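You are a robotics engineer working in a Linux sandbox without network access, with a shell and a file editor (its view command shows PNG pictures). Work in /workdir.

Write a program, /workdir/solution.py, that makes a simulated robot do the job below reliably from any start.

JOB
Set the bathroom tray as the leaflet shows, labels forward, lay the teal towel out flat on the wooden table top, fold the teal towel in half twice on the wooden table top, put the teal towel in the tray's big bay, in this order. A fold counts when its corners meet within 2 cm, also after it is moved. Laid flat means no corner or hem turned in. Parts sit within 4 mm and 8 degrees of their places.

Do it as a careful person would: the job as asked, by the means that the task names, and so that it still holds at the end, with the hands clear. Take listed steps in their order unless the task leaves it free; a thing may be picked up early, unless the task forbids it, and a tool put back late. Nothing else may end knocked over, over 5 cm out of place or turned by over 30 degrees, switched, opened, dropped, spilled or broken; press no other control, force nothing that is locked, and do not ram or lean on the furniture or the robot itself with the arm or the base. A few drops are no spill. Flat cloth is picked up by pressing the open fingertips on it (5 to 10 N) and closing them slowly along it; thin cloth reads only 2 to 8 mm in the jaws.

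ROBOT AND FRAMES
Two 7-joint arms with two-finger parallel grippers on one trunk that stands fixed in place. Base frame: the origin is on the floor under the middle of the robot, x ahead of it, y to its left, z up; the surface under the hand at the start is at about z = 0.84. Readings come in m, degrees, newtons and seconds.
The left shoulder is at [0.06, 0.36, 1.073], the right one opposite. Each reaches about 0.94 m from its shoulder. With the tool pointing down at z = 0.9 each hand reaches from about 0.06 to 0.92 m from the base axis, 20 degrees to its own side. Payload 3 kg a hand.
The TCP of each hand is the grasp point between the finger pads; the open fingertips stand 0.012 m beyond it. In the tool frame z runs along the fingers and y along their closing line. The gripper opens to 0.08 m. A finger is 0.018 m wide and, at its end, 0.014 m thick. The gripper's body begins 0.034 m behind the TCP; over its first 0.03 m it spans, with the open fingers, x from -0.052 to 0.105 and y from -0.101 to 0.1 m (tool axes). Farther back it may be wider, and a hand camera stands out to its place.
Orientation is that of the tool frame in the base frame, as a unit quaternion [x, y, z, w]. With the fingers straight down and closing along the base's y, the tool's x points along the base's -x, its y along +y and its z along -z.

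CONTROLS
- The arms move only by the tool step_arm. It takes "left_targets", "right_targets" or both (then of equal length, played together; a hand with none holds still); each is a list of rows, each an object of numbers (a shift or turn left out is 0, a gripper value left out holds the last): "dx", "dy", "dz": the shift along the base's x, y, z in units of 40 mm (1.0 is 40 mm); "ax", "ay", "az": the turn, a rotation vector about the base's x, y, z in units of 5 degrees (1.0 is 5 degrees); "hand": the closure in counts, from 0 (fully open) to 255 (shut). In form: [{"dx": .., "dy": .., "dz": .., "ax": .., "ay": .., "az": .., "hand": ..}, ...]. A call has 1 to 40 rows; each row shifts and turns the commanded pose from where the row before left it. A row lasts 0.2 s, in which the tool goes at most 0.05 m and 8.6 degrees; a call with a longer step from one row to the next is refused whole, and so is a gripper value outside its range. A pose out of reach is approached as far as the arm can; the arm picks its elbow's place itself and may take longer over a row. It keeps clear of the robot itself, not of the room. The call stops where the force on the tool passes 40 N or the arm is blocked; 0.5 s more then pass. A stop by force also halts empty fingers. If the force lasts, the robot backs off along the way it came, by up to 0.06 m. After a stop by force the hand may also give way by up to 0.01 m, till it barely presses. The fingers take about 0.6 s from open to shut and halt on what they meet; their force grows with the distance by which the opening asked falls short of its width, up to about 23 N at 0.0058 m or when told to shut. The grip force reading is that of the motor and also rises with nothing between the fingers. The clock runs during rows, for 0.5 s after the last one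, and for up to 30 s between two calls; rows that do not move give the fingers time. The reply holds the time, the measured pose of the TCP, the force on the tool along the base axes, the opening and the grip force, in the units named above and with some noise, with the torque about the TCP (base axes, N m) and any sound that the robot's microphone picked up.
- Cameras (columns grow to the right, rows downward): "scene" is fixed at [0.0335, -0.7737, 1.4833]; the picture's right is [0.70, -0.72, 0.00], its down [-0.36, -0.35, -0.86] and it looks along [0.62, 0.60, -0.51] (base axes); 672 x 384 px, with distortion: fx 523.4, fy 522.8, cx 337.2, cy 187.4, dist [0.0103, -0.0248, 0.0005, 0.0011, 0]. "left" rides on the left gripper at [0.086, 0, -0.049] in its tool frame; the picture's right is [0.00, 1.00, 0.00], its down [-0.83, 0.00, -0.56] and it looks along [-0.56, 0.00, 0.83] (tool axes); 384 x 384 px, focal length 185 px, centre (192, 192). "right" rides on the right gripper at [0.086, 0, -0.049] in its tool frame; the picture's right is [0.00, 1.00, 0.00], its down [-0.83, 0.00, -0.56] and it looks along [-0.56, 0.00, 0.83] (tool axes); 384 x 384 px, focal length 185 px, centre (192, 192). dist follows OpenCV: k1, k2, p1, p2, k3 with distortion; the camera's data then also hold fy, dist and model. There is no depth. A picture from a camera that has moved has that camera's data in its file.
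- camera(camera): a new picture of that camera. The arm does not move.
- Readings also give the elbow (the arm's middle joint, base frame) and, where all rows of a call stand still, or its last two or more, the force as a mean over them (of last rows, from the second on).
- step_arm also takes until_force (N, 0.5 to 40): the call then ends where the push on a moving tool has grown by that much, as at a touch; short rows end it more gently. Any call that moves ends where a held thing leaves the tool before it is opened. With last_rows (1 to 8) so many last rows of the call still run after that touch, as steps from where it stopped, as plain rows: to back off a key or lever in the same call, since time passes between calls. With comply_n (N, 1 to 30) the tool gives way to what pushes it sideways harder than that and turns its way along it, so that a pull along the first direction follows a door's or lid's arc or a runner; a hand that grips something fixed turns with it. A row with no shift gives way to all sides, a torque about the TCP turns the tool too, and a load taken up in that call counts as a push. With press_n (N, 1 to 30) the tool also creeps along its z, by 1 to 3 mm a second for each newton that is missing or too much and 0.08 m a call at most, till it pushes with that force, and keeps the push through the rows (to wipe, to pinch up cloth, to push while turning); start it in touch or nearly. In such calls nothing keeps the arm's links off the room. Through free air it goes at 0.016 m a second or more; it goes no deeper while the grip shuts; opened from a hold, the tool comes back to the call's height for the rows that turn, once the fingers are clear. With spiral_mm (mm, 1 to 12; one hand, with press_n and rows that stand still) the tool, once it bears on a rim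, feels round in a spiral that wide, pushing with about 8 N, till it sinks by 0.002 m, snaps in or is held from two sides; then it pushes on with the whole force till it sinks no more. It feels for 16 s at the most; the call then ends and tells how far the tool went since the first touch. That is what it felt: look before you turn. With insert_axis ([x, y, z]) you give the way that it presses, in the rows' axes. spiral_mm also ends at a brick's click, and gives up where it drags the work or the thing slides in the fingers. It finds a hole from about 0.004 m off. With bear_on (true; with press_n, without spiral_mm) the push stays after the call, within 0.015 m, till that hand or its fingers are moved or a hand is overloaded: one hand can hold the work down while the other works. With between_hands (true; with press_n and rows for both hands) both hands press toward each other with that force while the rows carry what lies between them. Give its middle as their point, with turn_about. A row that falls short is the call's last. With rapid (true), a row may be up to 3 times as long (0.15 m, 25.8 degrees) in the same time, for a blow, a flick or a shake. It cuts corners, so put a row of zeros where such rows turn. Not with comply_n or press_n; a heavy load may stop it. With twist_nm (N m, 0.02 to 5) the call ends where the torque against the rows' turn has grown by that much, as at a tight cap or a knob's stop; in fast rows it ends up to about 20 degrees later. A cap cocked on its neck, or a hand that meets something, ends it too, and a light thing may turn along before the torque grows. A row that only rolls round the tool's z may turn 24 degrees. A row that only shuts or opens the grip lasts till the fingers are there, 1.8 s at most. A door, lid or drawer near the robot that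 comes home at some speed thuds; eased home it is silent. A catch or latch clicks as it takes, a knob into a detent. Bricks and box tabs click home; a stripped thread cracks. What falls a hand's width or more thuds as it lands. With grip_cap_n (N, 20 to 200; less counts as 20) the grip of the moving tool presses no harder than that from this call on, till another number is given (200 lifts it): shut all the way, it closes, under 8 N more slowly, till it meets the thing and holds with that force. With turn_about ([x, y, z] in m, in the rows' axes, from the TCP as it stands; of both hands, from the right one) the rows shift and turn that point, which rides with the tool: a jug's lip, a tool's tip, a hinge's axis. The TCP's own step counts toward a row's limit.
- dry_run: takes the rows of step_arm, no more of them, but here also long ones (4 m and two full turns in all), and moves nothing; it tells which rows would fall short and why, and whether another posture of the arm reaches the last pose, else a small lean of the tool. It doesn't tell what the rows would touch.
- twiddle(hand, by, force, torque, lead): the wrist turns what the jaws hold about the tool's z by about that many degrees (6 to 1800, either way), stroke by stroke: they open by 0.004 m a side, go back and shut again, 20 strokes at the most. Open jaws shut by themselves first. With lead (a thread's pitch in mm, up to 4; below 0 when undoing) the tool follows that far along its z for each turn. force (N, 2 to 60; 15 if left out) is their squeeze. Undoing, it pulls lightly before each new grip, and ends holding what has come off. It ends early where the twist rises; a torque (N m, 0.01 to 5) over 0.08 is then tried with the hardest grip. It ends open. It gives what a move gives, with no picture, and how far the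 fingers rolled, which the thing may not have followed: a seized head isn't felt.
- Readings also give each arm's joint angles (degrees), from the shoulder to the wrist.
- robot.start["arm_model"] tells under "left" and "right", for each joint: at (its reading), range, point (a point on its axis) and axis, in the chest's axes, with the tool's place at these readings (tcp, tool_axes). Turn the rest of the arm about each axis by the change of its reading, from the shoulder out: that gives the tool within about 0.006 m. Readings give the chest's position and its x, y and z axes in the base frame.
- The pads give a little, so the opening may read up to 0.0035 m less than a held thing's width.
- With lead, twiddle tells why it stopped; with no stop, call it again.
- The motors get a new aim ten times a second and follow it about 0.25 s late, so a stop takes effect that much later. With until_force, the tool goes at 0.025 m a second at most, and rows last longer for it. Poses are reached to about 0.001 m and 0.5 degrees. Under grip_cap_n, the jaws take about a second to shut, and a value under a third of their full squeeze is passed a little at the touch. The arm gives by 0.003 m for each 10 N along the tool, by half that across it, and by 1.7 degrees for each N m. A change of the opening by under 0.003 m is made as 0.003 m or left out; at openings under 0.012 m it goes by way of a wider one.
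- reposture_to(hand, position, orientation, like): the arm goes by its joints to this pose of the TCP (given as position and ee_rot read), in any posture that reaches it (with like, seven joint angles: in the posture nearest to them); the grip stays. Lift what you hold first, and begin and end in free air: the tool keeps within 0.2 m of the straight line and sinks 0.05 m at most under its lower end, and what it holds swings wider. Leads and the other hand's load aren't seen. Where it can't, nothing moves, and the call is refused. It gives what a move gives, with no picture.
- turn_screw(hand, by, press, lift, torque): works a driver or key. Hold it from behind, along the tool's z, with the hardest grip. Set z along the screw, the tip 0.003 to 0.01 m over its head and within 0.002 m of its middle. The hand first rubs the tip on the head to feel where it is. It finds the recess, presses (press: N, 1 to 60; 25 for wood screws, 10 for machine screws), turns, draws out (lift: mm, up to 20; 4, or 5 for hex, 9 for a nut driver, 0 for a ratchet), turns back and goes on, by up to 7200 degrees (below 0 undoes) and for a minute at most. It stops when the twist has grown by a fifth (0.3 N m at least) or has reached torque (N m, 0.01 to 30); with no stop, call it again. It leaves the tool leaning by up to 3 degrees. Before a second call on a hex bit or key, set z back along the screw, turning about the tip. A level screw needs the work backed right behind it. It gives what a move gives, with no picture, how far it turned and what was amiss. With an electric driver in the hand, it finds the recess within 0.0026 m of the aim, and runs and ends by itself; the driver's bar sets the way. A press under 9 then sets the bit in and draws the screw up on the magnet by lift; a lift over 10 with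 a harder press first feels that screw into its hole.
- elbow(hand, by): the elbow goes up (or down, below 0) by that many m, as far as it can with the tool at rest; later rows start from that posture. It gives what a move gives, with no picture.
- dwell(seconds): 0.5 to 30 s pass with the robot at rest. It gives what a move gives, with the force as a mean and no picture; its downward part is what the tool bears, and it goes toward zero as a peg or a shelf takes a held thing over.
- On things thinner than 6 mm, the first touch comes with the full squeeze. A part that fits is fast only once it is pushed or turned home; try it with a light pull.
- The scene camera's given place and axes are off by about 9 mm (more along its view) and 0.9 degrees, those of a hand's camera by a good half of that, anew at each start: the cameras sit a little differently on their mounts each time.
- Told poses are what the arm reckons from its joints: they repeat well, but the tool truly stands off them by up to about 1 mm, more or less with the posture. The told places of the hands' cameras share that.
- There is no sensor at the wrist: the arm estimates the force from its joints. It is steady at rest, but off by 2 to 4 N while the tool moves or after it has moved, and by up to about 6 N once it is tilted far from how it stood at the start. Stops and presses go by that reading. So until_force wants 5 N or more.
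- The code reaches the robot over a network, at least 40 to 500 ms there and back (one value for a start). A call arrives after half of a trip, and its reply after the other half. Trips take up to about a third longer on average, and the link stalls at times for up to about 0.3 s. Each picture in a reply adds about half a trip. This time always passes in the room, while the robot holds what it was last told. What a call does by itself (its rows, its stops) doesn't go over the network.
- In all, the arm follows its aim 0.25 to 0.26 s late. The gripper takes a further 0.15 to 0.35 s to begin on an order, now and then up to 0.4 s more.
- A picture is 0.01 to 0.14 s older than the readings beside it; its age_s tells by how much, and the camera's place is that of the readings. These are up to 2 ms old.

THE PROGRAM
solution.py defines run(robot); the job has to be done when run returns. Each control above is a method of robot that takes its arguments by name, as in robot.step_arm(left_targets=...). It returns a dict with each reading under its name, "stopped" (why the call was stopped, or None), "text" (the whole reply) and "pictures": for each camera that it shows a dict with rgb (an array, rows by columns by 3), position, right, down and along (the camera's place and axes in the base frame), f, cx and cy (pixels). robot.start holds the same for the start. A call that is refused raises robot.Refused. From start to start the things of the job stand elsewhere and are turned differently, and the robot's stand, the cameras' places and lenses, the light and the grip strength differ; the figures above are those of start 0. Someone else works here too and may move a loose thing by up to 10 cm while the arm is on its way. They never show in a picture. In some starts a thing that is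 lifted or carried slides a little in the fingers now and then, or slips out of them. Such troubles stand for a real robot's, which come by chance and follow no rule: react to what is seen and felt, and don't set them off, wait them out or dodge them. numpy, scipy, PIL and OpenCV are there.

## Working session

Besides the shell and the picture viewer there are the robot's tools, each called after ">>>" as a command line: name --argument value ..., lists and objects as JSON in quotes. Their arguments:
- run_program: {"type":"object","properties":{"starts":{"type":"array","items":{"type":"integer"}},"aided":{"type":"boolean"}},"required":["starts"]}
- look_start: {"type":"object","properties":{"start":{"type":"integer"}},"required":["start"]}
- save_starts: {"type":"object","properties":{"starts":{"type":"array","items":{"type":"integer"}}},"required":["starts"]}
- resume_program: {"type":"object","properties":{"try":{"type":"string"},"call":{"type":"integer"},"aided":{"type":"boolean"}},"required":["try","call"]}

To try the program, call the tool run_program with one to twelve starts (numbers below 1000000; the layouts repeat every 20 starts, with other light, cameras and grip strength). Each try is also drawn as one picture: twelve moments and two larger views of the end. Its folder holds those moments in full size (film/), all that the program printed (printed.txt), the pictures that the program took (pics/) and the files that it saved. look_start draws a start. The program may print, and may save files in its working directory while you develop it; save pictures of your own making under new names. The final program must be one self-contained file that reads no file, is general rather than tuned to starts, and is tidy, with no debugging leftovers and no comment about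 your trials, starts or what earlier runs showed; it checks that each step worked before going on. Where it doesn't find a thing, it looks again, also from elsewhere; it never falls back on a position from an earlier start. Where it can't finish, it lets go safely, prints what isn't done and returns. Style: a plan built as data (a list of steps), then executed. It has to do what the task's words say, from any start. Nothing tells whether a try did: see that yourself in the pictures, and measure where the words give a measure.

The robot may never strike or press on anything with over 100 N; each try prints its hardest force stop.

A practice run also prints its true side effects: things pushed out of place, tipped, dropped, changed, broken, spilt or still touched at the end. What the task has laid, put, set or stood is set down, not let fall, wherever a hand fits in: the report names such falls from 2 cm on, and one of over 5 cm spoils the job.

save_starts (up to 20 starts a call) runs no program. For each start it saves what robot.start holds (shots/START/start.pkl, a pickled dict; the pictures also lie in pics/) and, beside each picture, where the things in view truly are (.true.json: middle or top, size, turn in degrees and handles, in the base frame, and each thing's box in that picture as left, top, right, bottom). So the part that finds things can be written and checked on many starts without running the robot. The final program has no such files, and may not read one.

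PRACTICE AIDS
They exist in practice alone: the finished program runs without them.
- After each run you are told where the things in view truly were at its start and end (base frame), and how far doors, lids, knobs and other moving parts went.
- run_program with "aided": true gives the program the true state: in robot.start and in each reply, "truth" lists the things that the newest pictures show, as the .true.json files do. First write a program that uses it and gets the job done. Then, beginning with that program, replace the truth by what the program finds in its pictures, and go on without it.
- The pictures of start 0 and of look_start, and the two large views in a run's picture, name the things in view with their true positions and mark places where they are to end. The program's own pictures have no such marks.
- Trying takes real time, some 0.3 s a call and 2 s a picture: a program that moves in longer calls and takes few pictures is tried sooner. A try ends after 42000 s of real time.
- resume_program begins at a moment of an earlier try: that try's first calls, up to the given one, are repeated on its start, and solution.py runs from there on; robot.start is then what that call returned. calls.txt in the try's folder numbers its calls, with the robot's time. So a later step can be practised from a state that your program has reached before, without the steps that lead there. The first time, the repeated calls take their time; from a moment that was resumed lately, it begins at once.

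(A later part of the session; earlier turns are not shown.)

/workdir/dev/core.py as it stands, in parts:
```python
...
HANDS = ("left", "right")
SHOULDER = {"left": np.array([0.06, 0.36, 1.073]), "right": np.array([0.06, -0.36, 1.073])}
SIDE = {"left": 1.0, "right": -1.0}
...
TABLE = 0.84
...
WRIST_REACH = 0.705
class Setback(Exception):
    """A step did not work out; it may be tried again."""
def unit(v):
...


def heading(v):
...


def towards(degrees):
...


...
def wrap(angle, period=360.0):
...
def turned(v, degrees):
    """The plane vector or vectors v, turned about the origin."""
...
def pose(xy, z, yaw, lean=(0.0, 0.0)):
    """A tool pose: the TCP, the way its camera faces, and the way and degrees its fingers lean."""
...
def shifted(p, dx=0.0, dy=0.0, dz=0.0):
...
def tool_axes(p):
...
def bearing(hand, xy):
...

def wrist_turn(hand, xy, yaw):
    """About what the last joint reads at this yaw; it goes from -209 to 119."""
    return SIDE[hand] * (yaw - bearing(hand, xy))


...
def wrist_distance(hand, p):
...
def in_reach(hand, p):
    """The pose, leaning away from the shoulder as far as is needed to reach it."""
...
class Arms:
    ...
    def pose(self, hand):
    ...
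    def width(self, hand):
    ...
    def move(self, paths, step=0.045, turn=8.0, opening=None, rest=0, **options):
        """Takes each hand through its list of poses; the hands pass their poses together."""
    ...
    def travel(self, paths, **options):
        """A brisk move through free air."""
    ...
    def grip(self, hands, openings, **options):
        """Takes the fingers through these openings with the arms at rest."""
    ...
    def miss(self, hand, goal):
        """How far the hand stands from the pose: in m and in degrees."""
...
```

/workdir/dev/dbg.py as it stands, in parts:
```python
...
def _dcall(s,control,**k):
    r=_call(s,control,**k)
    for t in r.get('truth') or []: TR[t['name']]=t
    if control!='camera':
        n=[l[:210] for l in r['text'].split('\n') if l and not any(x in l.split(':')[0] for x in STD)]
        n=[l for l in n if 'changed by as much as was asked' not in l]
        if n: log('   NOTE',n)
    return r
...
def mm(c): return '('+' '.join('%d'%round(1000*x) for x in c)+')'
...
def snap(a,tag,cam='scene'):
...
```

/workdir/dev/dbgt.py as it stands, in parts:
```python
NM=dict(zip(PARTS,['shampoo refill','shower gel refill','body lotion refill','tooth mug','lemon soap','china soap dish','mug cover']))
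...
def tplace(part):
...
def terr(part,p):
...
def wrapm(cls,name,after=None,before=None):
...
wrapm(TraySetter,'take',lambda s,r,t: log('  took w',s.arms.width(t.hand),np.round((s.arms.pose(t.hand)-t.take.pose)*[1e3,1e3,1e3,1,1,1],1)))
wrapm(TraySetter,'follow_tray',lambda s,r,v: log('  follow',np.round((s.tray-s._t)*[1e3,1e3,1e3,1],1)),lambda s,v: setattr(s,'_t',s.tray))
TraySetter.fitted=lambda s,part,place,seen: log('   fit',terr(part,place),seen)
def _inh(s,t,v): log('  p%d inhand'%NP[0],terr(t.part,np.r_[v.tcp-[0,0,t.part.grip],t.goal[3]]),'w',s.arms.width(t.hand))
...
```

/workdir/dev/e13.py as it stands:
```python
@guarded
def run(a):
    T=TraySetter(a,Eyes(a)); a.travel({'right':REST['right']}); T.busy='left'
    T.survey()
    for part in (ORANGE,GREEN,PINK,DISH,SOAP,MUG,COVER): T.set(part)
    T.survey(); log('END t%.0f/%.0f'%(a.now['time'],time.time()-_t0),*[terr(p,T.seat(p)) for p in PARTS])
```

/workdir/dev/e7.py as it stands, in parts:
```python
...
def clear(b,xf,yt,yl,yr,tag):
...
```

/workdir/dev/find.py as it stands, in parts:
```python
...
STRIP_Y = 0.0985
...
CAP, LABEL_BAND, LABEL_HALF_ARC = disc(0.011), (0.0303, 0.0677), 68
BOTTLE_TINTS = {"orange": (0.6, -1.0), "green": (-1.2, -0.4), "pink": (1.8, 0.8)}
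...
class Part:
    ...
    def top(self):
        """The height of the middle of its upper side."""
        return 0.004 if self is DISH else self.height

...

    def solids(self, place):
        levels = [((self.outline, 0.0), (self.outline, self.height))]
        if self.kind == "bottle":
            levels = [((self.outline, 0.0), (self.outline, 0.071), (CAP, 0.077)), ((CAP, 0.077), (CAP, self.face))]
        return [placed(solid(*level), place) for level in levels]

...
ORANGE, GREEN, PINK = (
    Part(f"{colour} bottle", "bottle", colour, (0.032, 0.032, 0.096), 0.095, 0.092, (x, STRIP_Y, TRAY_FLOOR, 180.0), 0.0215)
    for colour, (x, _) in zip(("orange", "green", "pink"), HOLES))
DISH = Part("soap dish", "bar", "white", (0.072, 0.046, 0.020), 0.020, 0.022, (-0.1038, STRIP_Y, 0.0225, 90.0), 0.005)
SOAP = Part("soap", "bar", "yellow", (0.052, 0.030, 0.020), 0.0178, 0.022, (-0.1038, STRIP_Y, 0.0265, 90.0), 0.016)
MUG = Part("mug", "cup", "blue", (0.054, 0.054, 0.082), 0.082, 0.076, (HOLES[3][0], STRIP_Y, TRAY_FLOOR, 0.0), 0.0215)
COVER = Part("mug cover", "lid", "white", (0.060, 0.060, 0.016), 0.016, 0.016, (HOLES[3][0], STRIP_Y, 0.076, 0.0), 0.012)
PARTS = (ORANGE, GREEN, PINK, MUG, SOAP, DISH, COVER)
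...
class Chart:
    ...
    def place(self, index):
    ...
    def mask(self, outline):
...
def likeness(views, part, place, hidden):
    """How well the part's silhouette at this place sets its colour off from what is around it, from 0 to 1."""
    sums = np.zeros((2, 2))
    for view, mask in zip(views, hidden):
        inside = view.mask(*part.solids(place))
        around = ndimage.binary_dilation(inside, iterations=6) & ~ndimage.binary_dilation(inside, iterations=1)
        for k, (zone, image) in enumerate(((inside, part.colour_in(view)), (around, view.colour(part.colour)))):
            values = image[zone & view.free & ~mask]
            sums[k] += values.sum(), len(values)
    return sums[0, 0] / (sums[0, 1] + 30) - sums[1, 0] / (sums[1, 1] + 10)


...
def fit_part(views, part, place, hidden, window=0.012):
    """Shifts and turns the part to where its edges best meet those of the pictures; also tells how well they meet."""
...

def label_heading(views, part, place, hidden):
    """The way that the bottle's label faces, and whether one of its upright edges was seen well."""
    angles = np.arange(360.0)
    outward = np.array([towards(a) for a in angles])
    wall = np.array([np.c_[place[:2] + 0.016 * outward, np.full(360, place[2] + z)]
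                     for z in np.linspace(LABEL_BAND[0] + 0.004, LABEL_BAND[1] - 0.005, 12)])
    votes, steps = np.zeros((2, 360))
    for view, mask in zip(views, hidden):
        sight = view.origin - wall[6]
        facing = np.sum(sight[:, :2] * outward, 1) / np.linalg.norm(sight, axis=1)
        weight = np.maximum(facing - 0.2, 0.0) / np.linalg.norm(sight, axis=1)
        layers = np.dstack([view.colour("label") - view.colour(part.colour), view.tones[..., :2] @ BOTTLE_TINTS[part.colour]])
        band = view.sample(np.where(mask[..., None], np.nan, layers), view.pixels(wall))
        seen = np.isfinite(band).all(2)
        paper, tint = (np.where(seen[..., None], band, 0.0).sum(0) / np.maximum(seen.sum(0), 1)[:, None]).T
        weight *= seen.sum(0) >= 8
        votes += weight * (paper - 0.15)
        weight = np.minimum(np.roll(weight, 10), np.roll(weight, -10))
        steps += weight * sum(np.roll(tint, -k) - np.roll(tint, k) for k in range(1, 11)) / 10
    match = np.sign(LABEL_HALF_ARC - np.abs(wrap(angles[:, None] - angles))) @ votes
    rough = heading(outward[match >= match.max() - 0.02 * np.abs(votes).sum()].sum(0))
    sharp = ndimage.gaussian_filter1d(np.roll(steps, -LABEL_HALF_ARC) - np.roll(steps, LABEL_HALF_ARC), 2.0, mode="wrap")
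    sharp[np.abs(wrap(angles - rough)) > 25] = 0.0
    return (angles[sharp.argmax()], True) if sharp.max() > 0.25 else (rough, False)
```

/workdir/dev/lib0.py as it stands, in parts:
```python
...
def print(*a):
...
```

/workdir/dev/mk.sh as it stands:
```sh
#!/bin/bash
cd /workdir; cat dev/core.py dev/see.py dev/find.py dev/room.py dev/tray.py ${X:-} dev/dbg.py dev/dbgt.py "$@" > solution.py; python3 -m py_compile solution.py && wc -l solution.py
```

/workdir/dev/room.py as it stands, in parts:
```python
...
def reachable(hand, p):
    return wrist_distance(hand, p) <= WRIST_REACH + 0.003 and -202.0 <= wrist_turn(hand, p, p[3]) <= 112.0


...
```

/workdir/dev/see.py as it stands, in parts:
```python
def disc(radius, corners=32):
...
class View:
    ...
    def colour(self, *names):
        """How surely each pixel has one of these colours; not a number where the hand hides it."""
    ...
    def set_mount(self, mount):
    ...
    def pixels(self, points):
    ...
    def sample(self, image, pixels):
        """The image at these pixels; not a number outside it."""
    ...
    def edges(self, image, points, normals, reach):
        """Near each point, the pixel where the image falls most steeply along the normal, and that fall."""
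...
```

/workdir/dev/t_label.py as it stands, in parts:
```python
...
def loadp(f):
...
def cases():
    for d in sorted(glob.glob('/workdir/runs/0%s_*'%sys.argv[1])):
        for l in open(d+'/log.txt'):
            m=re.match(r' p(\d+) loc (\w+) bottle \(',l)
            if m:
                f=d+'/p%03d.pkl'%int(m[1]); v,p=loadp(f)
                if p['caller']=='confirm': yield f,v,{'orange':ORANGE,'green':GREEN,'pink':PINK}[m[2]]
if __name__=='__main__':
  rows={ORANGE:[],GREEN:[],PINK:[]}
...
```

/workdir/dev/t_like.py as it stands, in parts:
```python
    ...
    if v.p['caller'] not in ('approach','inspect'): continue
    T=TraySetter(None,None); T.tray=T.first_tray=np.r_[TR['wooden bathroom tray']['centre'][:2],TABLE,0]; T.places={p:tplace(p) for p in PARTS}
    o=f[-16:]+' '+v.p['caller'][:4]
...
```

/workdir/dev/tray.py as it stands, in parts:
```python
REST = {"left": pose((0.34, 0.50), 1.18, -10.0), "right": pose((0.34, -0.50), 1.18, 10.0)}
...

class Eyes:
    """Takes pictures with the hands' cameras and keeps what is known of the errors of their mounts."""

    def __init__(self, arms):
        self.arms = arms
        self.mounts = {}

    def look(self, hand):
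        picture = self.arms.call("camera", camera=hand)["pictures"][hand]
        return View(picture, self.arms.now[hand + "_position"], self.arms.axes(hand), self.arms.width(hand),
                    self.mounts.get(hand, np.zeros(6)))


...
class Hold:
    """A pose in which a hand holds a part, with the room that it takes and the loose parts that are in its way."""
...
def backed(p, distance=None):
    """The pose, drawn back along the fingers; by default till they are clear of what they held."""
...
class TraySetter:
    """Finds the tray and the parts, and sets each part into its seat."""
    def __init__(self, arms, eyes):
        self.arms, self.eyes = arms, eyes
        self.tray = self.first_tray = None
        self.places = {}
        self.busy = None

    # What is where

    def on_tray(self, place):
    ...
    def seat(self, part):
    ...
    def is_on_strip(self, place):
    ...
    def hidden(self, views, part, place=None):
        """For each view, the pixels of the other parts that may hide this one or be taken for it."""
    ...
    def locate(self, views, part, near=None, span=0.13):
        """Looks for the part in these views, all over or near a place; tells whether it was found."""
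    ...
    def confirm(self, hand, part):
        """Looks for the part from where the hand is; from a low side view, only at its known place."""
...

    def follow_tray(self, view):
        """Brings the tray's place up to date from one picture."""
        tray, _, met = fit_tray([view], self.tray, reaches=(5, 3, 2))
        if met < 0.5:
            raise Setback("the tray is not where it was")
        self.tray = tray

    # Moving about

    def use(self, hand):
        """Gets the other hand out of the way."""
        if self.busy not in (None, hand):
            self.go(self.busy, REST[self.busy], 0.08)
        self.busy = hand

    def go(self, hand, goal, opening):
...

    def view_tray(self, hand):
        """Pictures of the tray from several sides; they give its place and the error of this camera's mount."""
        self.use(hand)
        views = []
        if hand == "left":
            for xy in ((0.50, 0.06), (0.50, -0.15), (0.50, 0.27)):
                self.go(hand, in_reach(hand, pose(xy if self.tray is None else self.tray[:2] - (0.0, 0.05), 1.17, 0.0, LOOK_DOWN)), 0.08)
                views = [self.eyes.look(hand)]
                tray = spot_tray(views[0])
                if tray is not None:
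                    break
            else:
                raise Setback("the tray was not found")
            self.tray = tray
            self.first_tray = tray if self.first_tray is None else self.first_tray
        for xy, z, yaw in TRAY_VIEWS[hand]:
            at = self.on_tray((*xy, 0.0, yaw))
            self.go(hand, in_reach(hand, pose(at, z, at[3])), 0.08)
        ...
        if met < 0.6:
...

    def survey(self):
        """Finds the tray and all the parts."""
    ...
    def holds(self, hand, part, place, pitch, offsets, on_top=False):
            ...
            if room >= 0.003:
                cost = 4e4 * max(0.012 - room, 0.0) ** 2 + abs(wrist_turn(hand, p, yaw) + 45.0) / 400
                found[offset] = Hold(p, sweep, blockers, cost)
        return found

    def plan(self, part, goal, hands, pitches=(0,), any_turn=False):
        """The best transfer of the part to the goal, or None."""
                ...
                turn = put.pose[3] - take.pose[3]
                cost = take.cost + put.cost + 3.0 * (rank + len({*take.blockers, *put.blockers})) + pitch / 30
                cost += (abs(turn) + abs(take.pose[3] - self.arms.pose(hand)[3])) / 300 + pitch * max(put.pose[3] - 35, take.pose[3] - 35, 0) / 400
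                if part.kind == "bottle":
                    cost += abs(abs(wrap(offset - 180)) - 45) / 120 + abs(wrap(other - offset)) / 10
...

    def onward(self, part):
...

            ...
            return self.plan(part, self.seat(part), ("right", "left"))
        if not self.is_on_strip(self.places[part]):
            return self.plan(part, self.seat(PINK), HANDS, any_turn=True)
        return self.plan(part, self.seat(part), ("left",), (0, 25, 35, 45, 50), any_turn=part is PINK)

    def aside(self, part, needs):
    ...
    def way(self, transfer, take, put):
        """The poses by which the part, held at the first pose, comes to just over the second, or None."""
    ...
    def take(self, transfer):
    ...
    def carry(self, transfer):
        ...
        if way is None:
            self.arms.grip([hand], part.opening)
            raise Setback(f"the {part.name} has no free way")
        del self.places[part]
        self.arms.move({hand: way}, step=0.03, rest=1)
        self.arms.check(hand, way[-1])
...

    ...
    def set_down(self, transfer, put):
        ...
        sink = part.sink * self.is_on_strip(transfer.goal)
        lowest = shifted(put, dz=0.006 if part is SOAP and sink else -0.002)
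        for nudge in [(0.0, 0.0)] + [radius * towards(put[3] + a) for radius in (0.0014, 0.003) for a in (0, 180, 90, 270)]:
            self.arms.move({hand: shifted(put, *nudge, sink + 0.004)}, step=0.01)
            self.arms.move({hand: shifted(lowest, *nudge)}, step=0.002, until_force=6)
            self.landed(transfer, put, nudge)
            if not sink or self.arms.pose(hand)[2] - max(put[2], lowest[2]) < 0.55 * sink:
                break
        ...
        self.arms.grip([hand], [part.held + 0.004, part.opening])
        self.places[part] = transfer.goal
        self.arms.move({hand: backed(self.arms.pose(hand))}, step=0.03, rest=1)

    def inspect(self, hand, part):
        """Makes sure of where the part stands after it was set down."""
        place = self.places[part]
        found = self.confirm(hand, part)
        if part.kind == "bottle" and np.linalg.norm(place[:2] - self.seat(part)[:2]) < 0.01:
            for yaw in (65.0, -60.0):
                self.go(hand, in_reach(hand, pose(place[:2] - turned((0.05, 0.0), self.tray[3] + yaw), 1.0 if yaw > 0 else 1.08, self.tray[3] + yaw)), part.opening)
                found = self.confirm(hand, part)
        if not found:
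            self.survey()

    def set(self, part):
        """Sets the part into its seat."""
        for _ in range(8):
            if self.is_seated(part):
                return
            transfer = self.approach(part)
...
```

View /workdir/v/a.png

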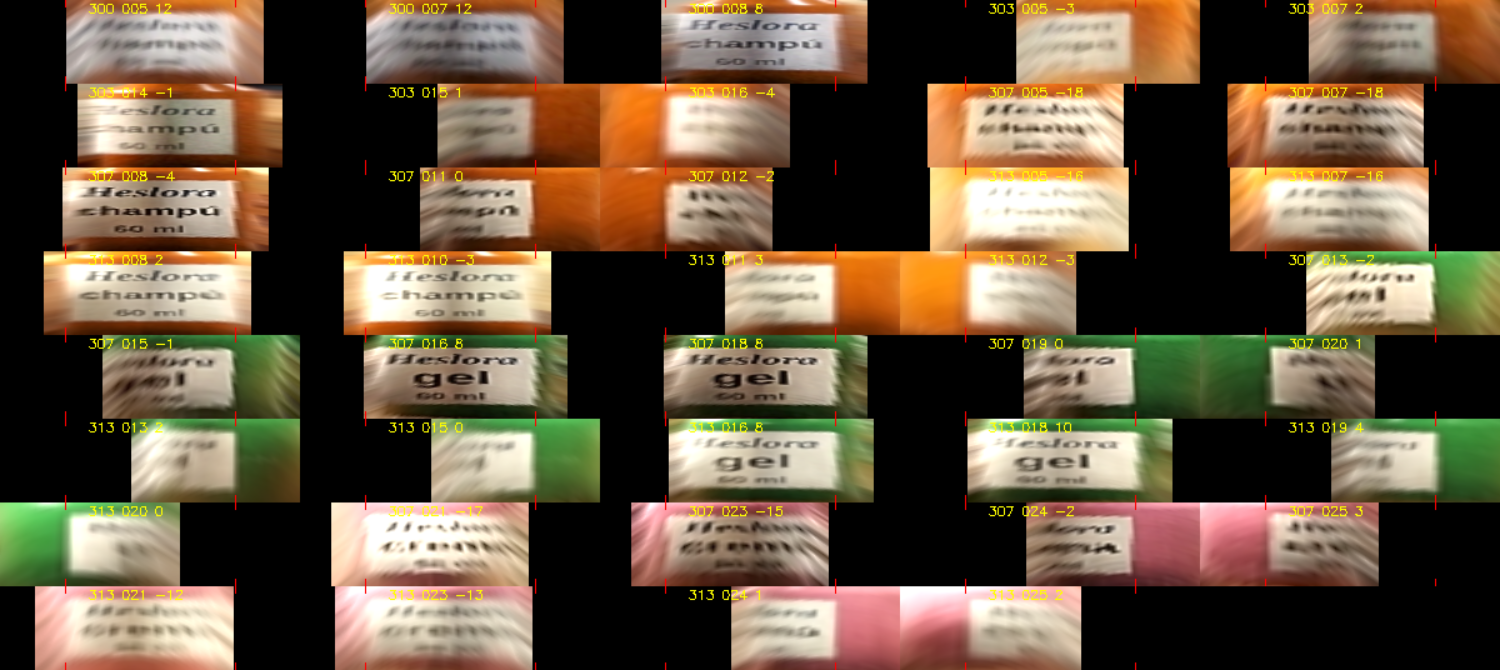

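```bash
cd /workdir; python3 - <<'E'
import re
def sub(f,a,b,n=1):
    s=open(f).read(); assert s.count(a)>=1,(f,a); open(f,'w').write(s.replace(a,b) if n==0 else s.replace(a,b,n))
sub('dev/core.py','''def wrist_turn(hand, xy, yaw):
    """About what the last joint reads at this yaw; it goes from -209 to 119."""
    return SIDE[hand] * (yaw - bearing(hand, xy))
''','''def wrist_angles(hand, p):
    """About what the last two joints read at this pose with the elbow up: the wrist's bend, and its turn (-209 to 119)."""
    axes = tool_axes(p)
    along, centre = axes[:, 2], p[:3] - 0.207 * axes[:, 2] - SHOULDER[hand]
    forearm, outward = np.r_[unit(centre[:2]), 0.0], np.zeros(3)
    for _ in range(5):
        outward = unit(outward + unit(forearm - forearm @ along * along))
        wrist = centre - 0.088 * outward
        span = np.linalg.norm(wrist)
        slope = math.asin(wrist[2] / span) - math.acos(min((span ** 2 + 0.0476) / (0.7856 * span), 1.0)) - 0.2116
        forearm = np.r_[unit(wrist[:2]) * math.cos(slope), math.sin(slope)]
    upright = SIDE[hand] * (p[3] - bearing(hand, p))
    turn = SIDE[hand] * heading(-outward @ axes)
    return math.degrees(math.acos(forearm @ along)), upright + wrap(turn - upright)
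''')
sub('dev/room.py','''    return wrist_distance(hand, p) <= WRIST_REACH + 0.003 and -202.0 <= wrist_turn(hand, p, p[3]) <= 112.0
''','''    if wrist_distance(hand, p) > WRIST_REACH + 0.003:
        return False
    bend, turn = wrist_angles(hand, p)
    return bend >= 12.0 and -200.0 <= turn <= 116.0
''')
sub('dev/tray.py','''                cost = 4e4 * max(0.012 - room, 0.0) ** 2 + abs(wrist_turn(hand, p, yaw) + 45.0) / 400
                found[offset] = Hold(p, sweep, blockers, cost)
''','''                bend, turn = wrist_angles(hand, p)
                strain = abs(turn + 45.0) / 400 + max(abs(turn + 45.0) - 135.0, 0.0) / 20 + max(24.0 - bend, 0.0) / 12
                found[offset] = Hold(p, sweep, blockers, 4e4 * max(0.012 - room, 0.0) ** 2 + strain)
''')
sub('dev/tray.py',''' / 300 + pitch * max(put.pose[3] - 35, take.pose[3] - 35, 0) / 400
''',''' / 300
''')
sub('dev/tray.py','''        if not self.is_on_strip(self.places[part]):
            return self.plan(part, self.seat(PINK), HANDS, any_turn=True)
        return self.plan(part, self.seat(part), ("left",), (0, 25, 35, 45, 50), any_turn=part is PINK)
''','''        place, near_hole = self.places[part], self.seat(PINK)
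        pitches = (0, 25, 35, 40, 45, 50) if self.is_on_strip(place) else (0,)
        if self.is_on_strip(place) and abs(wrap(place[3] - near_hole[3])) < 20.0:
            transfer = self.plan(part, self.seat(part), HANDS, pitches)
            if transfer:
                return transfer
        if any(other is not part and np.linalg.norm(there[:2] - near_hole[:2]) < 0.01 for other, there in self.places.items()):
            raise Setback(f"the {part.name} cannot be brought to its hole any more")
        return self.plan(part, near_hole, HANDS, pitches, any_turn=True)
''')
sub('dev/tray.py',"cost = take.cost + put.cost + 3.0 * (rank + len({*take.blockers, *put.blockers})) + pitch / 30","cost = take.cost + put.cost + 1.0 * rank + 3.0 * len({*take.blockers, *put.blockers}) + pitch / 30")
sub('dev/find.py','return 0.004 if self is DISH','return 0.0105 if self is DISH')
sub('dev/find.py','0.0178, 0.022, (-0.1038, STRIP_Y, 0.0265, 90.0), 0.016)','0.0178, 0.0232, (-0.1038, STRIP_Y, 0.033, 90.0), 0.0095)')
sub('dev/tray.py','lowest = shifted(put, dz=0.006 if part is SOAP and sink else -0.002)\n        for','for')
sub('dev/tray.py','shifted(lowest, *nudge)}','shifted(put, *nudge, -0.002)}')
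sub('dev/tray.py','- max(put[2], lowest[2]) <','- put[2] <')
sub('dev/find.py','''    def solids(self, place):
        levels = [((self.outline, 0.0), (self.outline, self.height))]
        if self.kind == "bottle":
            levels = [((self.outline, 0.0), (self''','''    def solids(self, place, lowest=0.0):
        levels = [((self.outline, lowest), (self.outline, self.height))]
        if self.kind == "bottle":
            levels = [((self.outline, lowest), (self''')
sub('dev/find.py','''        inside = view.mask(*part.solids(place))
        around = ndimage.binary_dilation(inside, iterations=6) & ~ndimage.binary_dilation(inside, iterations=1)
''','''        whole, inside = (view.mask(*part.solids(place, lowest)) for lowest in (0.0, 0.3 * part.height))
        around = ndimage.binary_dilation(whole, iterations=6) & ~ndimage.binary_dilation(whole, iterations=1)
''')
s=open('dev/find.py').read(); s=s[:s.index('def label_heading')]+'''def label_band(view, part, place, hidden):
    """For each degree round the bottle: how squarely the camera sees it, how much it looks like paper, and its tint."""
    outward = disc(1.0, 360)
    wall = np.array([np.c_[place[:2] + 0.016 * outward, np.full(360, place[2] + z)]
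                     for z in np.linspace(LABEL_BAND[0] + 0.004, LABEL_BAND[1] - 0.005, 12)])
    sight = view.origin - wall[6]
    layers = np.dstack([view.colour("label") - view.colour(part.colour), view.tones[..., :2] @ BOTTLE_TINTS[part.colour]])
    band = view.sample(np.where(hidden[..., None], np.nan, layers), view.pixels(wall))
    seen = np.isfinite(band).all(2)
    paper, tint = (np.where(seen[..., None], band, 0.0).sum(0) / np.maximum(seen.sum(0), 1)[:, None]).T
    facing = np.sum(sight[:, :2] * outward, 1) / np.linalg.norm(sight, axis=1)
    return np.maximum(facing - 0.2, 0.0) / np.linalg.norm(sight, axis=1) * (seen.sum(0) >= 8), paper, tint


def label_heading(views, part, place, hidden):
    """The way that the bottle's label faces, and whether an upright edge of it was seen squarely."""
    angles = np.arange(360.0)
    bands = [label_band(view, part, fit_part([view], part, place, [mask], 0.003)[0], mask) for view, mask in zip(views, hidden)]
    votes = sum(weight * (paper - 0.15) for weight, paper, _ in bands)
    match = np.sign(LABEL_HALF_ARC - np.abs(wrap(angles[:, None] - angles))) @ votes
    rough = heading(disc(1.0, 360)[match >= match.max() - 0.02 * np.abs(votes).sum()].sum(0))
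    offsets, weights = [], []
    for (weight, _, tint), side in itertools.product(bands, (-1, 1)):
        step = side * sum(np.roll(tint, -k) - np.roll(tint, k) for k in range(1, 11)) / 10
        weight = np.minimum(np.roll(weight, 10), np.roll(weight, -10))
        offset = wrap(angles - rough - side * LABEL_HALF_ARC)
        best = np.argmax(ndimage.gaussian_filter1d(step * (weight > 0.5), 2.0, mode="wrap") * (np.abs(offset) <= 25))
        if step[best] > 0.2 and weight[best] > 1.0 and abs(offset[best]) < 25:
            offsets.append(offset[best])
            weights.append(weight[best] ** 2)
    return (rough + np.average(offsets, weights=weights), True) if offsets else (rough, False)
'''
open('dev/find.py','w').write(s)
sub('dev/tray.py','''        place = self.places[part]
        found = self.confirm(hand, part)
        if part.kind == "bottle" and np.linalg.norm(place[:2] - self.seat(part)[:2]) < 0.01:
            for yaw in (65.0, -60.0):
                self.go(hand, in_reach(hand, pose(place[:2] - turned((0.05, 0.0), self.tray[3] + yaw), 1.0 if yaw > 0 else 1.08, self.tray[3] + yaw)), part.opening)
                found = self.confirm(hand, part)
        if not found:
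            self.survey()
''','''        place = self.places[part]
        if part.kind == "bottle" and self.is_on_strip(place):
            self.use("left")
            views = []
            for yaw, z in sorted(LABEL_VIEWS, key=lambda view: abs(view[0] - self.arms.pose("left")[3])):
                yaw += self.tray[3]
                self.go("left", in_reach("left", pose(place[:2] - 0.05 * towards(yaw), z, yaw)), 0.08)
                views.append(self.eyes.look("left"))
            found = self.locate(views, part, place, 0.0)
        else:
            found = self.confirm(hand, part)
        if not found:
            self.survey()
''')
sub('dev/tray.py','''

class Eyes:''','''# The yaws and heights from which the left camera faces the two edges of a label that is turned forward.
LABEL_VIEWS = ((65.0, 1.0), (-60.0, 1.08))


class Eyes:''')
E
dev/mk.sh dev/e13.py; cat > dev/t_label2.py <<'E'
exec(open('/workdir/dev/t_label.py').read().split("if __name__")[0])
log=lambda *a:0
for d in sorted(glob.glob('/workdir/runs/0%s_*'%sys.argv[1])):
    L=[l for l in open(d+'/log.txt')]; out=[]
    M=[(int(m[1]),{'orange':ORANGE,'green':GREEN,'pink':PINK}[m[2]]) for l in L if (m:=re.match(r' p(\d+) loc (\w+) bottle',l))]
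    for n,part in M:
        v,p=loadp(d+'/p%03d.pkl'%n); sets=[[v]]
        if p['caller']=='view_tray':
            mount=[eval(l[l.index('] [')+2:]) for l in L if l.startswith('tray left')][0]
            sets=[[loadp(d+'/p%03d.pkl'%k)[0] for k in range(n-3,n+1)]]
            for w in sets[0]: w.set_mount(np.array(mount))
        elif (n-1,part) in M and abs(heading(-v.tool[:,0])+60)<8: sets.append([loadp(d+'/p%03d.pkl'%(n-1))[0],loadp(d+'/p%03d.pkl'%n)[0]])
        T=TraySetter(None,None); T.tray=T.first_tray=np.r_[TR['wooden bathroom tray']['centre'][:2],TABLE,0]
        for vs in sets:
            T.places={q:tplace(q) for q in PARTS if np.isfinite(tplace(q)[0])}; t=T.places[part]; seen=[]
            T.fitted=lambda a,b,s: seen.append((wrap(b[3]-t[3]),s))
            ok=T.locate(vs,part,t,0.0)
            out.append('p%d%s x%d '%(n,part.name[0],len(vs))+('%.0f%s q%.2f/%.2f'%(seen[0][0],'' if seen[0][1] else '?',*T.fits[0][4:]) if ok else 'NO'))
    print(d[-3:],' | '.join(out))
E
python3 dev/t_label2.py 21; OMP_NUM_THREADS=1 python3 dev/t_plan.py 0 7 16 10 | cut -c1-420
```

```text
1227 solution.py
300 p4o x4 -5 q0.76/1.22 | p4g x4 0? q0.86/1.34 | p4p x4 0? q0.90/1.32 | p5o x1 0? q0.76/1.38 | p7o x1 0? q0.78/1.43 | p8o x1 0? q0.79/1.25
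303 p4o x4 0? q0.78/1.08 | p4g x4 0? q0.81/1.25 | p4p x4 0? q0.92/1.27 | p5o x1 0? q0.79/1.29 | p7o x1 0? q0.64/1.36 | p8o x1 1 q0.48/1.16 | p12o x4 0? q0.68/1.42 | p12g x4 0? q0.80/1.29 | p12p x4 0? q0.90/1.26 | p14o x1 1 q0.66/1.17 | p15o x1 1 q0.60/1.04 | p16o x1 0? q0.60/1.11 | p16o x2 2 q0.60/1.10 | p20o x1 2 q0.51/1.16 | p24o x4 0? q0.64/1.09 | p24g x4 0? q0.81/1.23 | p24p x4 0? q0.90/1.28
307 p4o x4 -3 q0.82/1.08 | p4g x4 0? q0.80/1.27 | p4p x4 0? q0.87/1.05 | p5o x1 0? q0.72/1.42 | p7o x1 0? q0.76/1.57 | p8o x1 0? q0.57/1.42 | p10o x1 0? q0.55/1.37 | p11o x1 -0 q0.64/1.21 | p12o x1 0? q0.56/1.19 | p12o x2 -0 q0.62/1.24 | p13g x1 0? q0.86/1.39 | p15g x1 0? q0.64/1.62 | p16g x1 0? q0.76/1.46 | p18g x1 0? q0.75/1.50 | p19g x1 0 q0.86/1.29 | p20g x1 0? q0.79/1.06 | p20g x2 0 q0.84/1.23 | p21p x1 0? q0.90/0.93 | p23p x1 0? q0.81/1.59 | p24p x1 -2 q0.88/1.52 | p25p x1 0? q0.81/1.37 | p25p x2 -2 q0.87/1.49
313 p4o x4 0? q0.73/1.16 | p4g x4 0? q0.75/1.36 | p4p x4 0? q0.81/1.24 | p5o x1 0? q0.66/1.18 | p5o x2 0? q0.70/1.10 | p7o x1 0? q0.83/1.47 | p8o x1 0? q0.67/1.42 | p10o x1 0? q0.64/1.43 | p11o x1 4 q0.67/1.12 | p12o x1 0? q0.76/1.14 | p12o x2 4 q0.70/1.16 | p13g x1 0? q0.75/1.27 | p15g x1 0? q0.66/1.30 | p16g x1 0? q0.85/1.41 | p18g x1 0? q0.85/1.49 | p19g x1 4 q0.79/1.18 | p20g x1 0? q0.79/1.15 | p20g x2 4 q0.80/1.20 | p21p x1 0? q0.89/1.21 | p23p x1 0? q0.90/1.38 | p24p x1 1 q0.94/1.32 | p25p x1 0? q0.82/1.18 | p25p x2 1 q0.91/1.31
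0 |lore 45>15/0 c1.0 h41|rore 15>15/45 c6.5 h35|lgre 25>60/0 c1.8 h41|rgre 15>15/25 c2.6 h35|lpie 5>-15/0 c0.7 h41|lmug* -60>-60/0 c0.2 h20|rsoh -10>90/0 c2.6 h41|rsop 78>90/0 c1.4 h56|rmug 45>45/0 c0.4 h41|rmur~ 90>90/0 c0.6 h18|rmur 45>45/0 c0.5 h102 6.9s
7 |lore 15>-15/0 c0.8 h41|lgre* 51>-105/0 c1.6 h20|rore 105>105/50 c4.0 h35|lgre -15>-15/0 c0.6 h78|lgre 15>15/25 c1.8 h35|lpie -34>30/0 c0.9 h52|lmug* -75>-75/0 c0.2 h20|rsoh -10>90/0 c2.5 h41|rsop 78>90/0 c1.3 h56|rmug 45>45/0 c0.3 h41|rmur~ 60>60/0 c0.6 h18|rmur 45>45/0 c0.5 h102 8.9s
16 |lore 45>15/0 c1.2 h41|lgre* 58>-120/0 c2.3 h38|lpie* -40>-60/0 c0.5 h34|rore 105>105/50 c4.0 h35|lgre -15>-15/0 c0.6 h78|lgre 15>15/25 c1.9 h35|lpie -15>-15/0 c0.6 h52|lmug* -75>-75/0 c0.3 h20|rsoh -10>90/0 c2.5 h41|rsop 78>90/0 c1.4 h56|rmug 45>45/0 c0.3 h41|rmur~ 90>90/0 c0.7 h18|rmur 45>45/0 c0.6 h102 12.1s
10 |lore -174>45/0 c1.8 h52|rore 15>15/45 c6.5 h35|lgre 62>-15/0 c1.2 h41|rgre 15>15/25 c2.6 h35|lpie -122>30/0 c1.4 h98|lmug* -59>-60/0 c0.2 h20|rsoh -10>90/0 c2.6 h41|rsop 25>90/0 c0.5 h56|rmug 45>45/0 c0.4 h41|rmur~ 90>90/0 c0.6 h18|rmur 45>45/0 c0.5 h102 7.4s
```

```bash
cd /workdir; python3 - <<'E'
s=open('dev/find.py').read()
a=s.index('    offsets, weights = [], []\n    for (weight, _, tint), side')
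s=s[:a]+'''    edges = {-1: [], 1: []}
    for (weight, _, tint), side in itertools.product(bands, edges):
        step = side * sum(np.roll(tint, -k) - np.roll(tint, k) for k in range(1, 11)) / 10
        weight = np.minimum(np.roll(weight, 10), np.roll(weight, -10))
        offset = wrap(angles - rough - side * LABEL_HALF_ARC)
        best = np.argmax(ndimage.gaussian_filter1d(step * (weight > 0.05), 2.0, mode="wrap") * (np.abs(offset) <= 25))
        if step[best] > 0.2 and weight[best] > 0.3 and abs(offset[best]) < 25:
            edges[side].append((offset[best], weight[best] ** 2))
    offsets = [np.average([o for o, _ in seen], weights=[w for _, w in seen]) for seen in edges.values() if seen]
    return (rough + np.mean(offsets), True) if offsets else (rough, False)
'''
open('dev/find.py','w').write(s)
E
dev/mk.sh dev/e13.py;  python3 dev/t_label2.py 21 | sed 's/ q[0-9./]*//g'; OMP_NUM_THREADS=1 python3 dev/t_plan.py | cut -c1-420
```

```text
1227 solution.py
300 p4o x4 -6 | p4g x4 6 | p4p x4 -2 | p5o x1 0? | p7o x1 0? | p8o x1 -0
303 p4o x4 0? | p4g x4 0? | p4p x4 2 | p5o x1 -2 | p7o x1 4 | p8o x1 1 | p12o x4 6 | p12g x4 0? | p12p x4 1 | p14o x1 1 | p15o x1 1 | p16o x1 -5 | p16o x2 -2 | p20o x1 2 | p24o x4 0 | p24g x4 0? | p24p x4 1
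307 p4o x4 -4 | p4g x4 0? | p4p x4 0 | p5o x1 0? | p7o x1 0? | p8o x1 -1 | p10o x1 -3 | p11o x1 -0 | p12o x1 -3 | p12o x2 -2 | p13g x1 0 | p15g x1 -1 | p16g x1 -3 | p18g x1 -3 | p19g x1 0 | p20g x1 1 | p20g x2 0 | p21p x1 0? | p23p x1 0? | p24p x1 -2 | p25p x1 2 | p25p x2 0
313 p4o x4 -4 | p4g x4 5 | p4p x4 -1 | p5o x1 0? | p5o x2 -3 | p7o x1 0? | p8o x1 0? | p10o x1 0? | p11o x1 4 | p12o x1 -3 | p12o x2 0 | p13g x1 2 | p15g x1 0 | p16g x1 1 | p18g x1 1 | p19g x1 4 | p20g x1 -1 | p20g x2 1 | p21p x1 0? | p23p x1 0? | p24p x1 1 | p25p x1 1 | p25p x2 1
0 |lore 45>15/0 c1.0 h41|rore 15>15/45 c6.5 h35|lgre 25>60/0 c1.8 h41|rgre 15>15/25 c2.6 h35|lpie 5>-15/0 c0.7 h41|lmug* -60>-60/0 c0.2 h20|rsoh -10>90/0 c2.6 h41|rsop 78>90/0 c1.4 h56|rmug 45>45/0 c0.4 h41|rmur~ 90>90/0 c0.6 h18|rmur 45>45/0 c0.5 h102 6.8s
1 |lore -194>45/0 c2.0 h92|rore 15>15/45 c9.0 h35|rgre 116>15/0 c3.0 h41|lgre 15>15/25 c1.8 h35|lpie -107>30/0 c1.2 h98|lmug* -66>-75/0 c0.3 h20|rsoh -10>90/0 c2.6 h41|rsop 78>90/0 c1.4 h56|rmug 45>45/0 c0.4 h41|rmur~ 90>90/0 c0.6 h18|rmur 45>45/0 c0.5 h102 8.0s
2 |lore 45>15/0 c1.1 h41|rore 15>15/45 c9.0 h35|lgre 25>60/0 c1.9 h41|lgre 15>15/25 c1.8 h35|lpie 5>-15/0 c0.7 h98|lmug* -73>-75/0 c0.3 h20|rsoh -10>90/0 c2.6 h41|rsop 78>90/0 c1.4 h56|rmug 45>45/0 c0.4 h41|rmur~ 90>90/0 c0.6 h18|rmur 45>45/0 c0.5 h102 7.5s
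3 |rore 137>45/0 c2.0 h52|rore 15>15/45 c8.8 h35|lgre -144>45/0 c1.5 h98|lgre 15>15/25 c1.8 h35|lpie 5>-15/0 c0.7 h41|lmug* -75>-75/0 c0.2 h20|rsoh -10>90/0 c2.5 h41|rsop 78>90/0 c1.4 h56|rmug 45>45/0 c0.3 h41|rmur~ 75>75/0 c1.0 h18|rmur 30>30/0 c0.6 h102 7.2s
4 |lore 45>15/0 c1.1 h41|lpie* -25>-45/0 c0.4 h20|rore 105>105/50 c4.0 h35|lgre 7>45/0 c0.7 h52|lgre 15>15/25 c1.8 h35|lpie -15>-15/0 c0.6 h78|lmug* -75>-75/0 c0.2 h20|rsoh -10>90/0 c2.5 h41|rsop 30>90/0 c0.4 h56|rmug 45>45/0 c0.3 h41|rmur -22>-15/0 c0.7 h102 7.5s
5 |lore 45>15/0 c1.1 h41|rore 15>15/45 c7.7 h35|lgre -121>45/0 c1.3 h52|lgre 15>15/25 c2.3 h35|lpie 5>-15/0 c0.7 h41|lmug* -77>-75/0 c0.2 h20|rsoh -10>90/0 c2.6 h41|rsop 78>90/0 c1.4 h56|rmug 45>45/0 c0.4 h41|rmur~ 90>90/0 c0.6 h18|rmur 45>45/0 c0.5 h102 7.0s
6 |lore 15>-15/0 c0.8 h41|lgre* -102>-45/0 c0.6 h20|rore 90>90/45 c3.5 h35|lgre -15>-15/0 c0.6 h41|lgre 15>15/25 c2.3 h35|lpie -216>30/0 c2.2 h52|rsoh -10>90/0 c2.6 h58|rsop 125>90/0 c0.7 h56|rmug 36>45/0 c0.4 h41|rmur~ 90>90/0 c0.6 h18|rmur 45>45/0 c0.5 h102 8.0s
7 |lore 15>-15/0 c0.8 h41|lgre* 51>-105/0 c1.6 h20|rore 105>105/50 c4.0 h35|lgre -15>-15/0 c0.6 h78|lgre 15>15/25 c1.8 h35|lpie -34>30/0 c0.9 h52|lmug* -75>-75/0 c0.2 h20|rsoh -10>90/0 c2.5 h41|rsop 78>90/0 c1.3 h56|rmug 45>45/0 c0.3 h41|rmur~ 60>60/0 c0.6 h18|rmur 45>45/0 c0.5 h102 9.0s
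8 |lore 45>15/0 c1.1 h41|rore 15>15/45 c8.1 h35|lgre -173>60/0 c4.1 h98|rgre -0>15/25 c2.8 h35|lpie 5>-15/0 c0.7 h41|lmug* -75>-75/0 c0.2 h20|rsoh -10>90/0 c2.6 h41|rsop 78>90/0 c1.4 h56|rmug 45>45/0 c0.4 h41|rmur~ 90>90/0 c0.6 h18|rmur 45>45/0 c0.5 h102 7.5s
9 |lore -206>45/0 c2.1 h118|lgre* -98>-45/0 c0.6 h20|rore 90>90/45 c3.5 h35|lgre -15>-15/0 c0.6 h41|lgre 15>15/25 c2.2 h35|lpie -49>30/0 c0.9 h52|lmug* -76>-75/0 c0.2 h20|rsoh -10>90/0 c2.5 h41|rsop -18>90/0 c0.7 h56|rmug 45>45/0 c0.3 h41|rmur~ 90>90/0 c0.6 h18|rmur 45>45/0 c0.5 h102 9.7s
10 |lore -174>45/0 c1.8 h52|rore 15>15/45 c6.5 h35|lgre 62>-15/0 c1.2 h41|rgre 15>15/25 c2.6 h35|lpie -122>30/0 c1.4 h98|lmug* -59>-60/0 c0.2 h20|rsoh -10>90/0 c2.6 h41|rsop 25>90/0 c0.5 h56|rmug 45>45/0 c0.4 h41|rmur~ 90>90/0 c0.6 h18|rmur 45>45/0 c0.5 h102 7.4s
11 |lore 15>-15/0 c0.8 h41|lpie* -69>-90/0 c0.7 h20|rore 105>105/50 c3.9 h35|lgre -90>45/0 c1.0 h52|lgre 15>15/25 c1.8 h35|lpie -15>-15/0 c0.6 h41|lmug* -80>-75/0 c0.3 h20|rsoh -10>90/0 c2.5 h41|rsop 57>90/0 c1.9 h56|rmug 45>45/0 c0.3 h41|rmur 64>45/0 c0.6 h102 8.1s
12 |lore 15>-15/0 c0.8 h98|lgre* -69>45/0 c0.9 h20|rore 105>105/50 c4.0 h35|lgre -15>-15/0 c0.6 h78|lgre 15>15/25 c1.8 h35|lpie -96>30/0 c1.1 h52|lmug* -75>-75/0 c0.2 h20|rsoh -10>90/0 c2.5 h41|rsop 78>90/0 c1.4 h56|rmug 45>45/0 c0.3 h41|rmur~ 90>90/0 c0.6 h18|rmur 45>45/0 c0.5 h102 10.4s
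13 |lore -3>45/0 c0.7 h52|rore 0>0/45 c8.4 h35|lgre 25>60/0 c1.8 h41|lgre 15>15/25 c2.3 h35|lpie 5>-15/0 c0.7 h41|lsoh~ -67>-67/0 c3.6 h6|lmug* -67>-75/0 c0.3 h20|rsoh -7>90/0 c0.6 h41|rsop~ 92>92/0 c0.9 h15|rsop 92>90/0 c0.5 h56|rmug 45>45/0 c0.4 h41|rmur 60>45/0 c0.6 h102 7.4s
14 |lore -76>45/0 c0.9 h52|lpie* -25>-45/0 c0.3 h20|rore 105>105/45 c6.6 h35|lgre 24>45/0 c0.8 h41|rgre 15>15/25 c2.7 h35|lpie -15>-15/0 c0.6 h78|lmug* -75>-75/0 c0.2 h20|rsoh -10>90/0 c2.6 h41|rsop -16>90/0 c1.4 h56|rmug 45>45/0 c0.4 h41|rmur 72>45/0 c0.6 h102 9.4s
15 |lore 45>15/0 c1.1 h41|rore 15>15/45 c7.7 h35|lgre 16>15/0 c0.8 h41|lgre 15>15/25 c2.3 h35|lpie 5>-15/0 c0.7 h41|lmug* -75>-75/0 c0.2 h20|rsoh -10>90/0 c2.6 h41|rsop 78>90/0 c1.4 h56|rmug 45>45/0 c0.4 h41|rmur~ 90>90/0 c0.6 h18|rmur 45>45/0 c0.5 h102 7.4s
16 |lore 45>15/0 c1.2 h41|lgre* 58>-120/0 c2.3 h38|lpie* -40>-60/0 c0.5 h34|rore 105>105/50 c4.0 h35|lgre -15>-15/0 c0.6 h78|lgre 15>15/25 c1.9 h35|lpie -15>-15/0 c0.6 h52|lmug* -75>-75/0 c0.3 h20|rsoh -10>90/0 c2.5 h41|rsop 78>90/0 c1.4 h56|rmug 45>45/0 c0.3 h41|rmur~ 90>90/0 c0.7 h18|rmur 45>45/0 c0.6 h102 13.7s
17 |lore -27>-15/0 c0.6 h52|rore 15>15/50 c6.3 h35|lgre 51>-15/0 c1.1 h41|rgre 15>15/25 c2.6 h35|lpie 5>-15/0 c0.7 h41|lmug* -60>-60/0 c0.2 h20|rsoh -10>90/0 c2.6 h41|rsop 6>90/0 c0.5 h56|rmug 45>45/0 c0.4 h41|rmur 27>30/0 c1.2 h102 6.5s
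18 |lore -37>-15/0 c0.6 h52|rore 30>30/50 c6.0 h35|rgre 142>45/0 c2.0 h52|rgre 15>15/25 c2.6 h35|lpie 5>-15/0 c0.7 h41|lmug* -55>-60/0 c0.2 h20|rsoh -10>90/0 c2.6 h41|rsop 78>90/0 c1.4 h56|rmug 45>45/0 c0.4 h41|rmur~ 90>90/0 c0.6 h18|rmur 45>45/0 c0.5 h102 7.3s
19 |lore 45>15/0 c1.0 h41|rore 15>15/50 c6.3 h35|lgre -104>45/0 c1.1 h52|rgre 15>15/25 c2.6 h35|lpie 5>-15/0 c0.7 h41|lmug* -58>-60/0 c0.2 h20|rsoh -10>90/0 c2.6 h41|rsop 78>90/0 c1.4 h56|rmug 45>45/0 c0.4 h41|rmur~ 90>90/0 c0.6 h18|rmur 45>45/0 c0.5 h102 7.1s
```

```bash
cd /workdir; python3 - <<'E'
def sub(f,a,b,n=1):
    s=open(f).read(); assert s.count(a)>=1,(f,a); open(f,'w').write(s.replace(a,b,n))
s=open('dev/tray.py').read()
a=s.index('    def follow_tray'); b=s.index('    # Moving about'); s=s[:a]+s[b:]
open('dev/tray.py','w').write(s)
sub('dev/tray.py','''        self.busy = None

''','''        self.busy = None
        self.way_back = []

''')
sub('dev/tray.py','''            self.arms.grip([hand], part.opening)
            raise Setback(f"the {part.name} has no free way")
        del self.places[part]
''','''            raise Setback(f"the {part.name} has no free way")
        self.way_back = [held_at, *way]
''')
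sub('dev/tray.py','''        self.places[part] = transfer.goal
        self.arms.move({hand: backed(self.arms.pose(hand))}, step=0.03, rest=1)
''','''        self.places[part], self.way_back = transfer.goal, []
        self.arms.move({hand: backed(self.arms.pose(hand))}, step=0.03, rest=1)
''')
sub('dev/tray.py','''    def set(self, part):''','''    def let_go(self):
        """After a setback: puts back what the hand still holds and draws the hand clear."""
        hand, way, self.way_back = self.busy, self.way_back, []
        if way and self.arms.width(hand) > 0.015:
            nearest = np.argmin([self.arms.miss(hand, p)[0] for p in way[1:]]) + 1
            self.arms.move({hand: way[nearest:0:-1]}, step=0.02)
            self.arms.move({hand: way[0]}, step=0.003, until_force=6)
        self.arms.grip([hand], min(max(self.arms.width(hand) + 0.012, 0.036), 0.08))
        if self.arms.pose(hand)[2] < 0.99:
            self.arms.move({hand: backed(self.arms.pose(hand))}, step=0.02, rest=1)

    def set(self, part):''')
sub('dev/dbgt.py',"wrapm(TraySetter,'follow_tray'","0 and wrapm(TraySetter,'follow_tray'")
sub('dev/dbgt.py',"TraySetter.fitted=lambda s,part,place,seen: log('   fit',terr(part,place),seen)","TraySetter.fitted=lambda s,part,place,seen: seen or log('   unseen')")
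sub('dev/dbg.py',"        if n: log('   NOTE',n)","""        if n: log('   NOTE',n,'w',r['left_width'],r['right_width'])
        for h in HANDS:
            q=r[h+'_joint angles']
            if h+'_targets' in k and (q[6]>115 or q[6]<-205 or abs(q[2])>45 or q[5]<10): log('   JOINTS',h,q)""")
E
cat > dev/e13.py <<'E'
@guarded
def run(a):
    T=TraySetter(a,Eyes(a)); a.travel({'right':REST['right']}); T.busy='left'
    T.survey()
    for part in (ORANGE,GREEN,PINK,DISH,SOAP,MUG,COVER):
        for k in range(3):
            try:
                if k: T.let_go(); T.survey()
                T.set(part); break
            except Setback as e:
                log('SETBACK',e,[f.name+':%d'%f.lineno for f in traceback.extract_tb(e.__traceback__)][1:],a.pose(T.busy)); snap(a,'fail'); snap(a,'failh',T.busy)
                log('   truth',*[(p.name[:6],mm(tplace(p)[:3]),TR[NM[p]].get('tilt')) for p in PARTS if NM[p] in TR and (p is part or TR[NM[p]].get('tilt'))])
        else: return
    T.survey(); log('END t%.0f/%.0f'%(a.now['time'],time.time()-_t0),*[terr(p,T.seat(p)) for p in PARTS])
E
dev/mk.sh dev/e13.py; python3 dev/mock.py 7; tail -12 /tmp/m_start7/log.txt | cut -c1-200
```

```text
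1242 solution.py
mock ok, sim time 42
   unseen
 p18 loc green bottle (1 2 0) 20 q0.80/0.97
   unseen
 p18 loc pink bottle (1 0 0) -8 q0.95/0.94
 p18 loc mug (0 2 0) q0.57/1.35
 p18 loc soap (0 0 0) 2 q0.92/1.56
 p18 loc soap dish (1 0 0) 1 q0.89/1.66
 p18 loc mug cover (1 -1 0) q0.97/1.74
 p19 loc orange bottle (1 1 0) -4 q0.75/1.23
t38 TRANSFER left orange bottle cost 0.7 yaw 11->-14 lean 0 to (26 98 6)
SETBACK the orange bottle is not in the fingers ['set:1153', 'g:1215', 'take:1076'] [0.6297, -0.1331, 0.938, 11.0, -0.0, -0.0]
   truth ('orange', '(629 -134 846)', 0)
```

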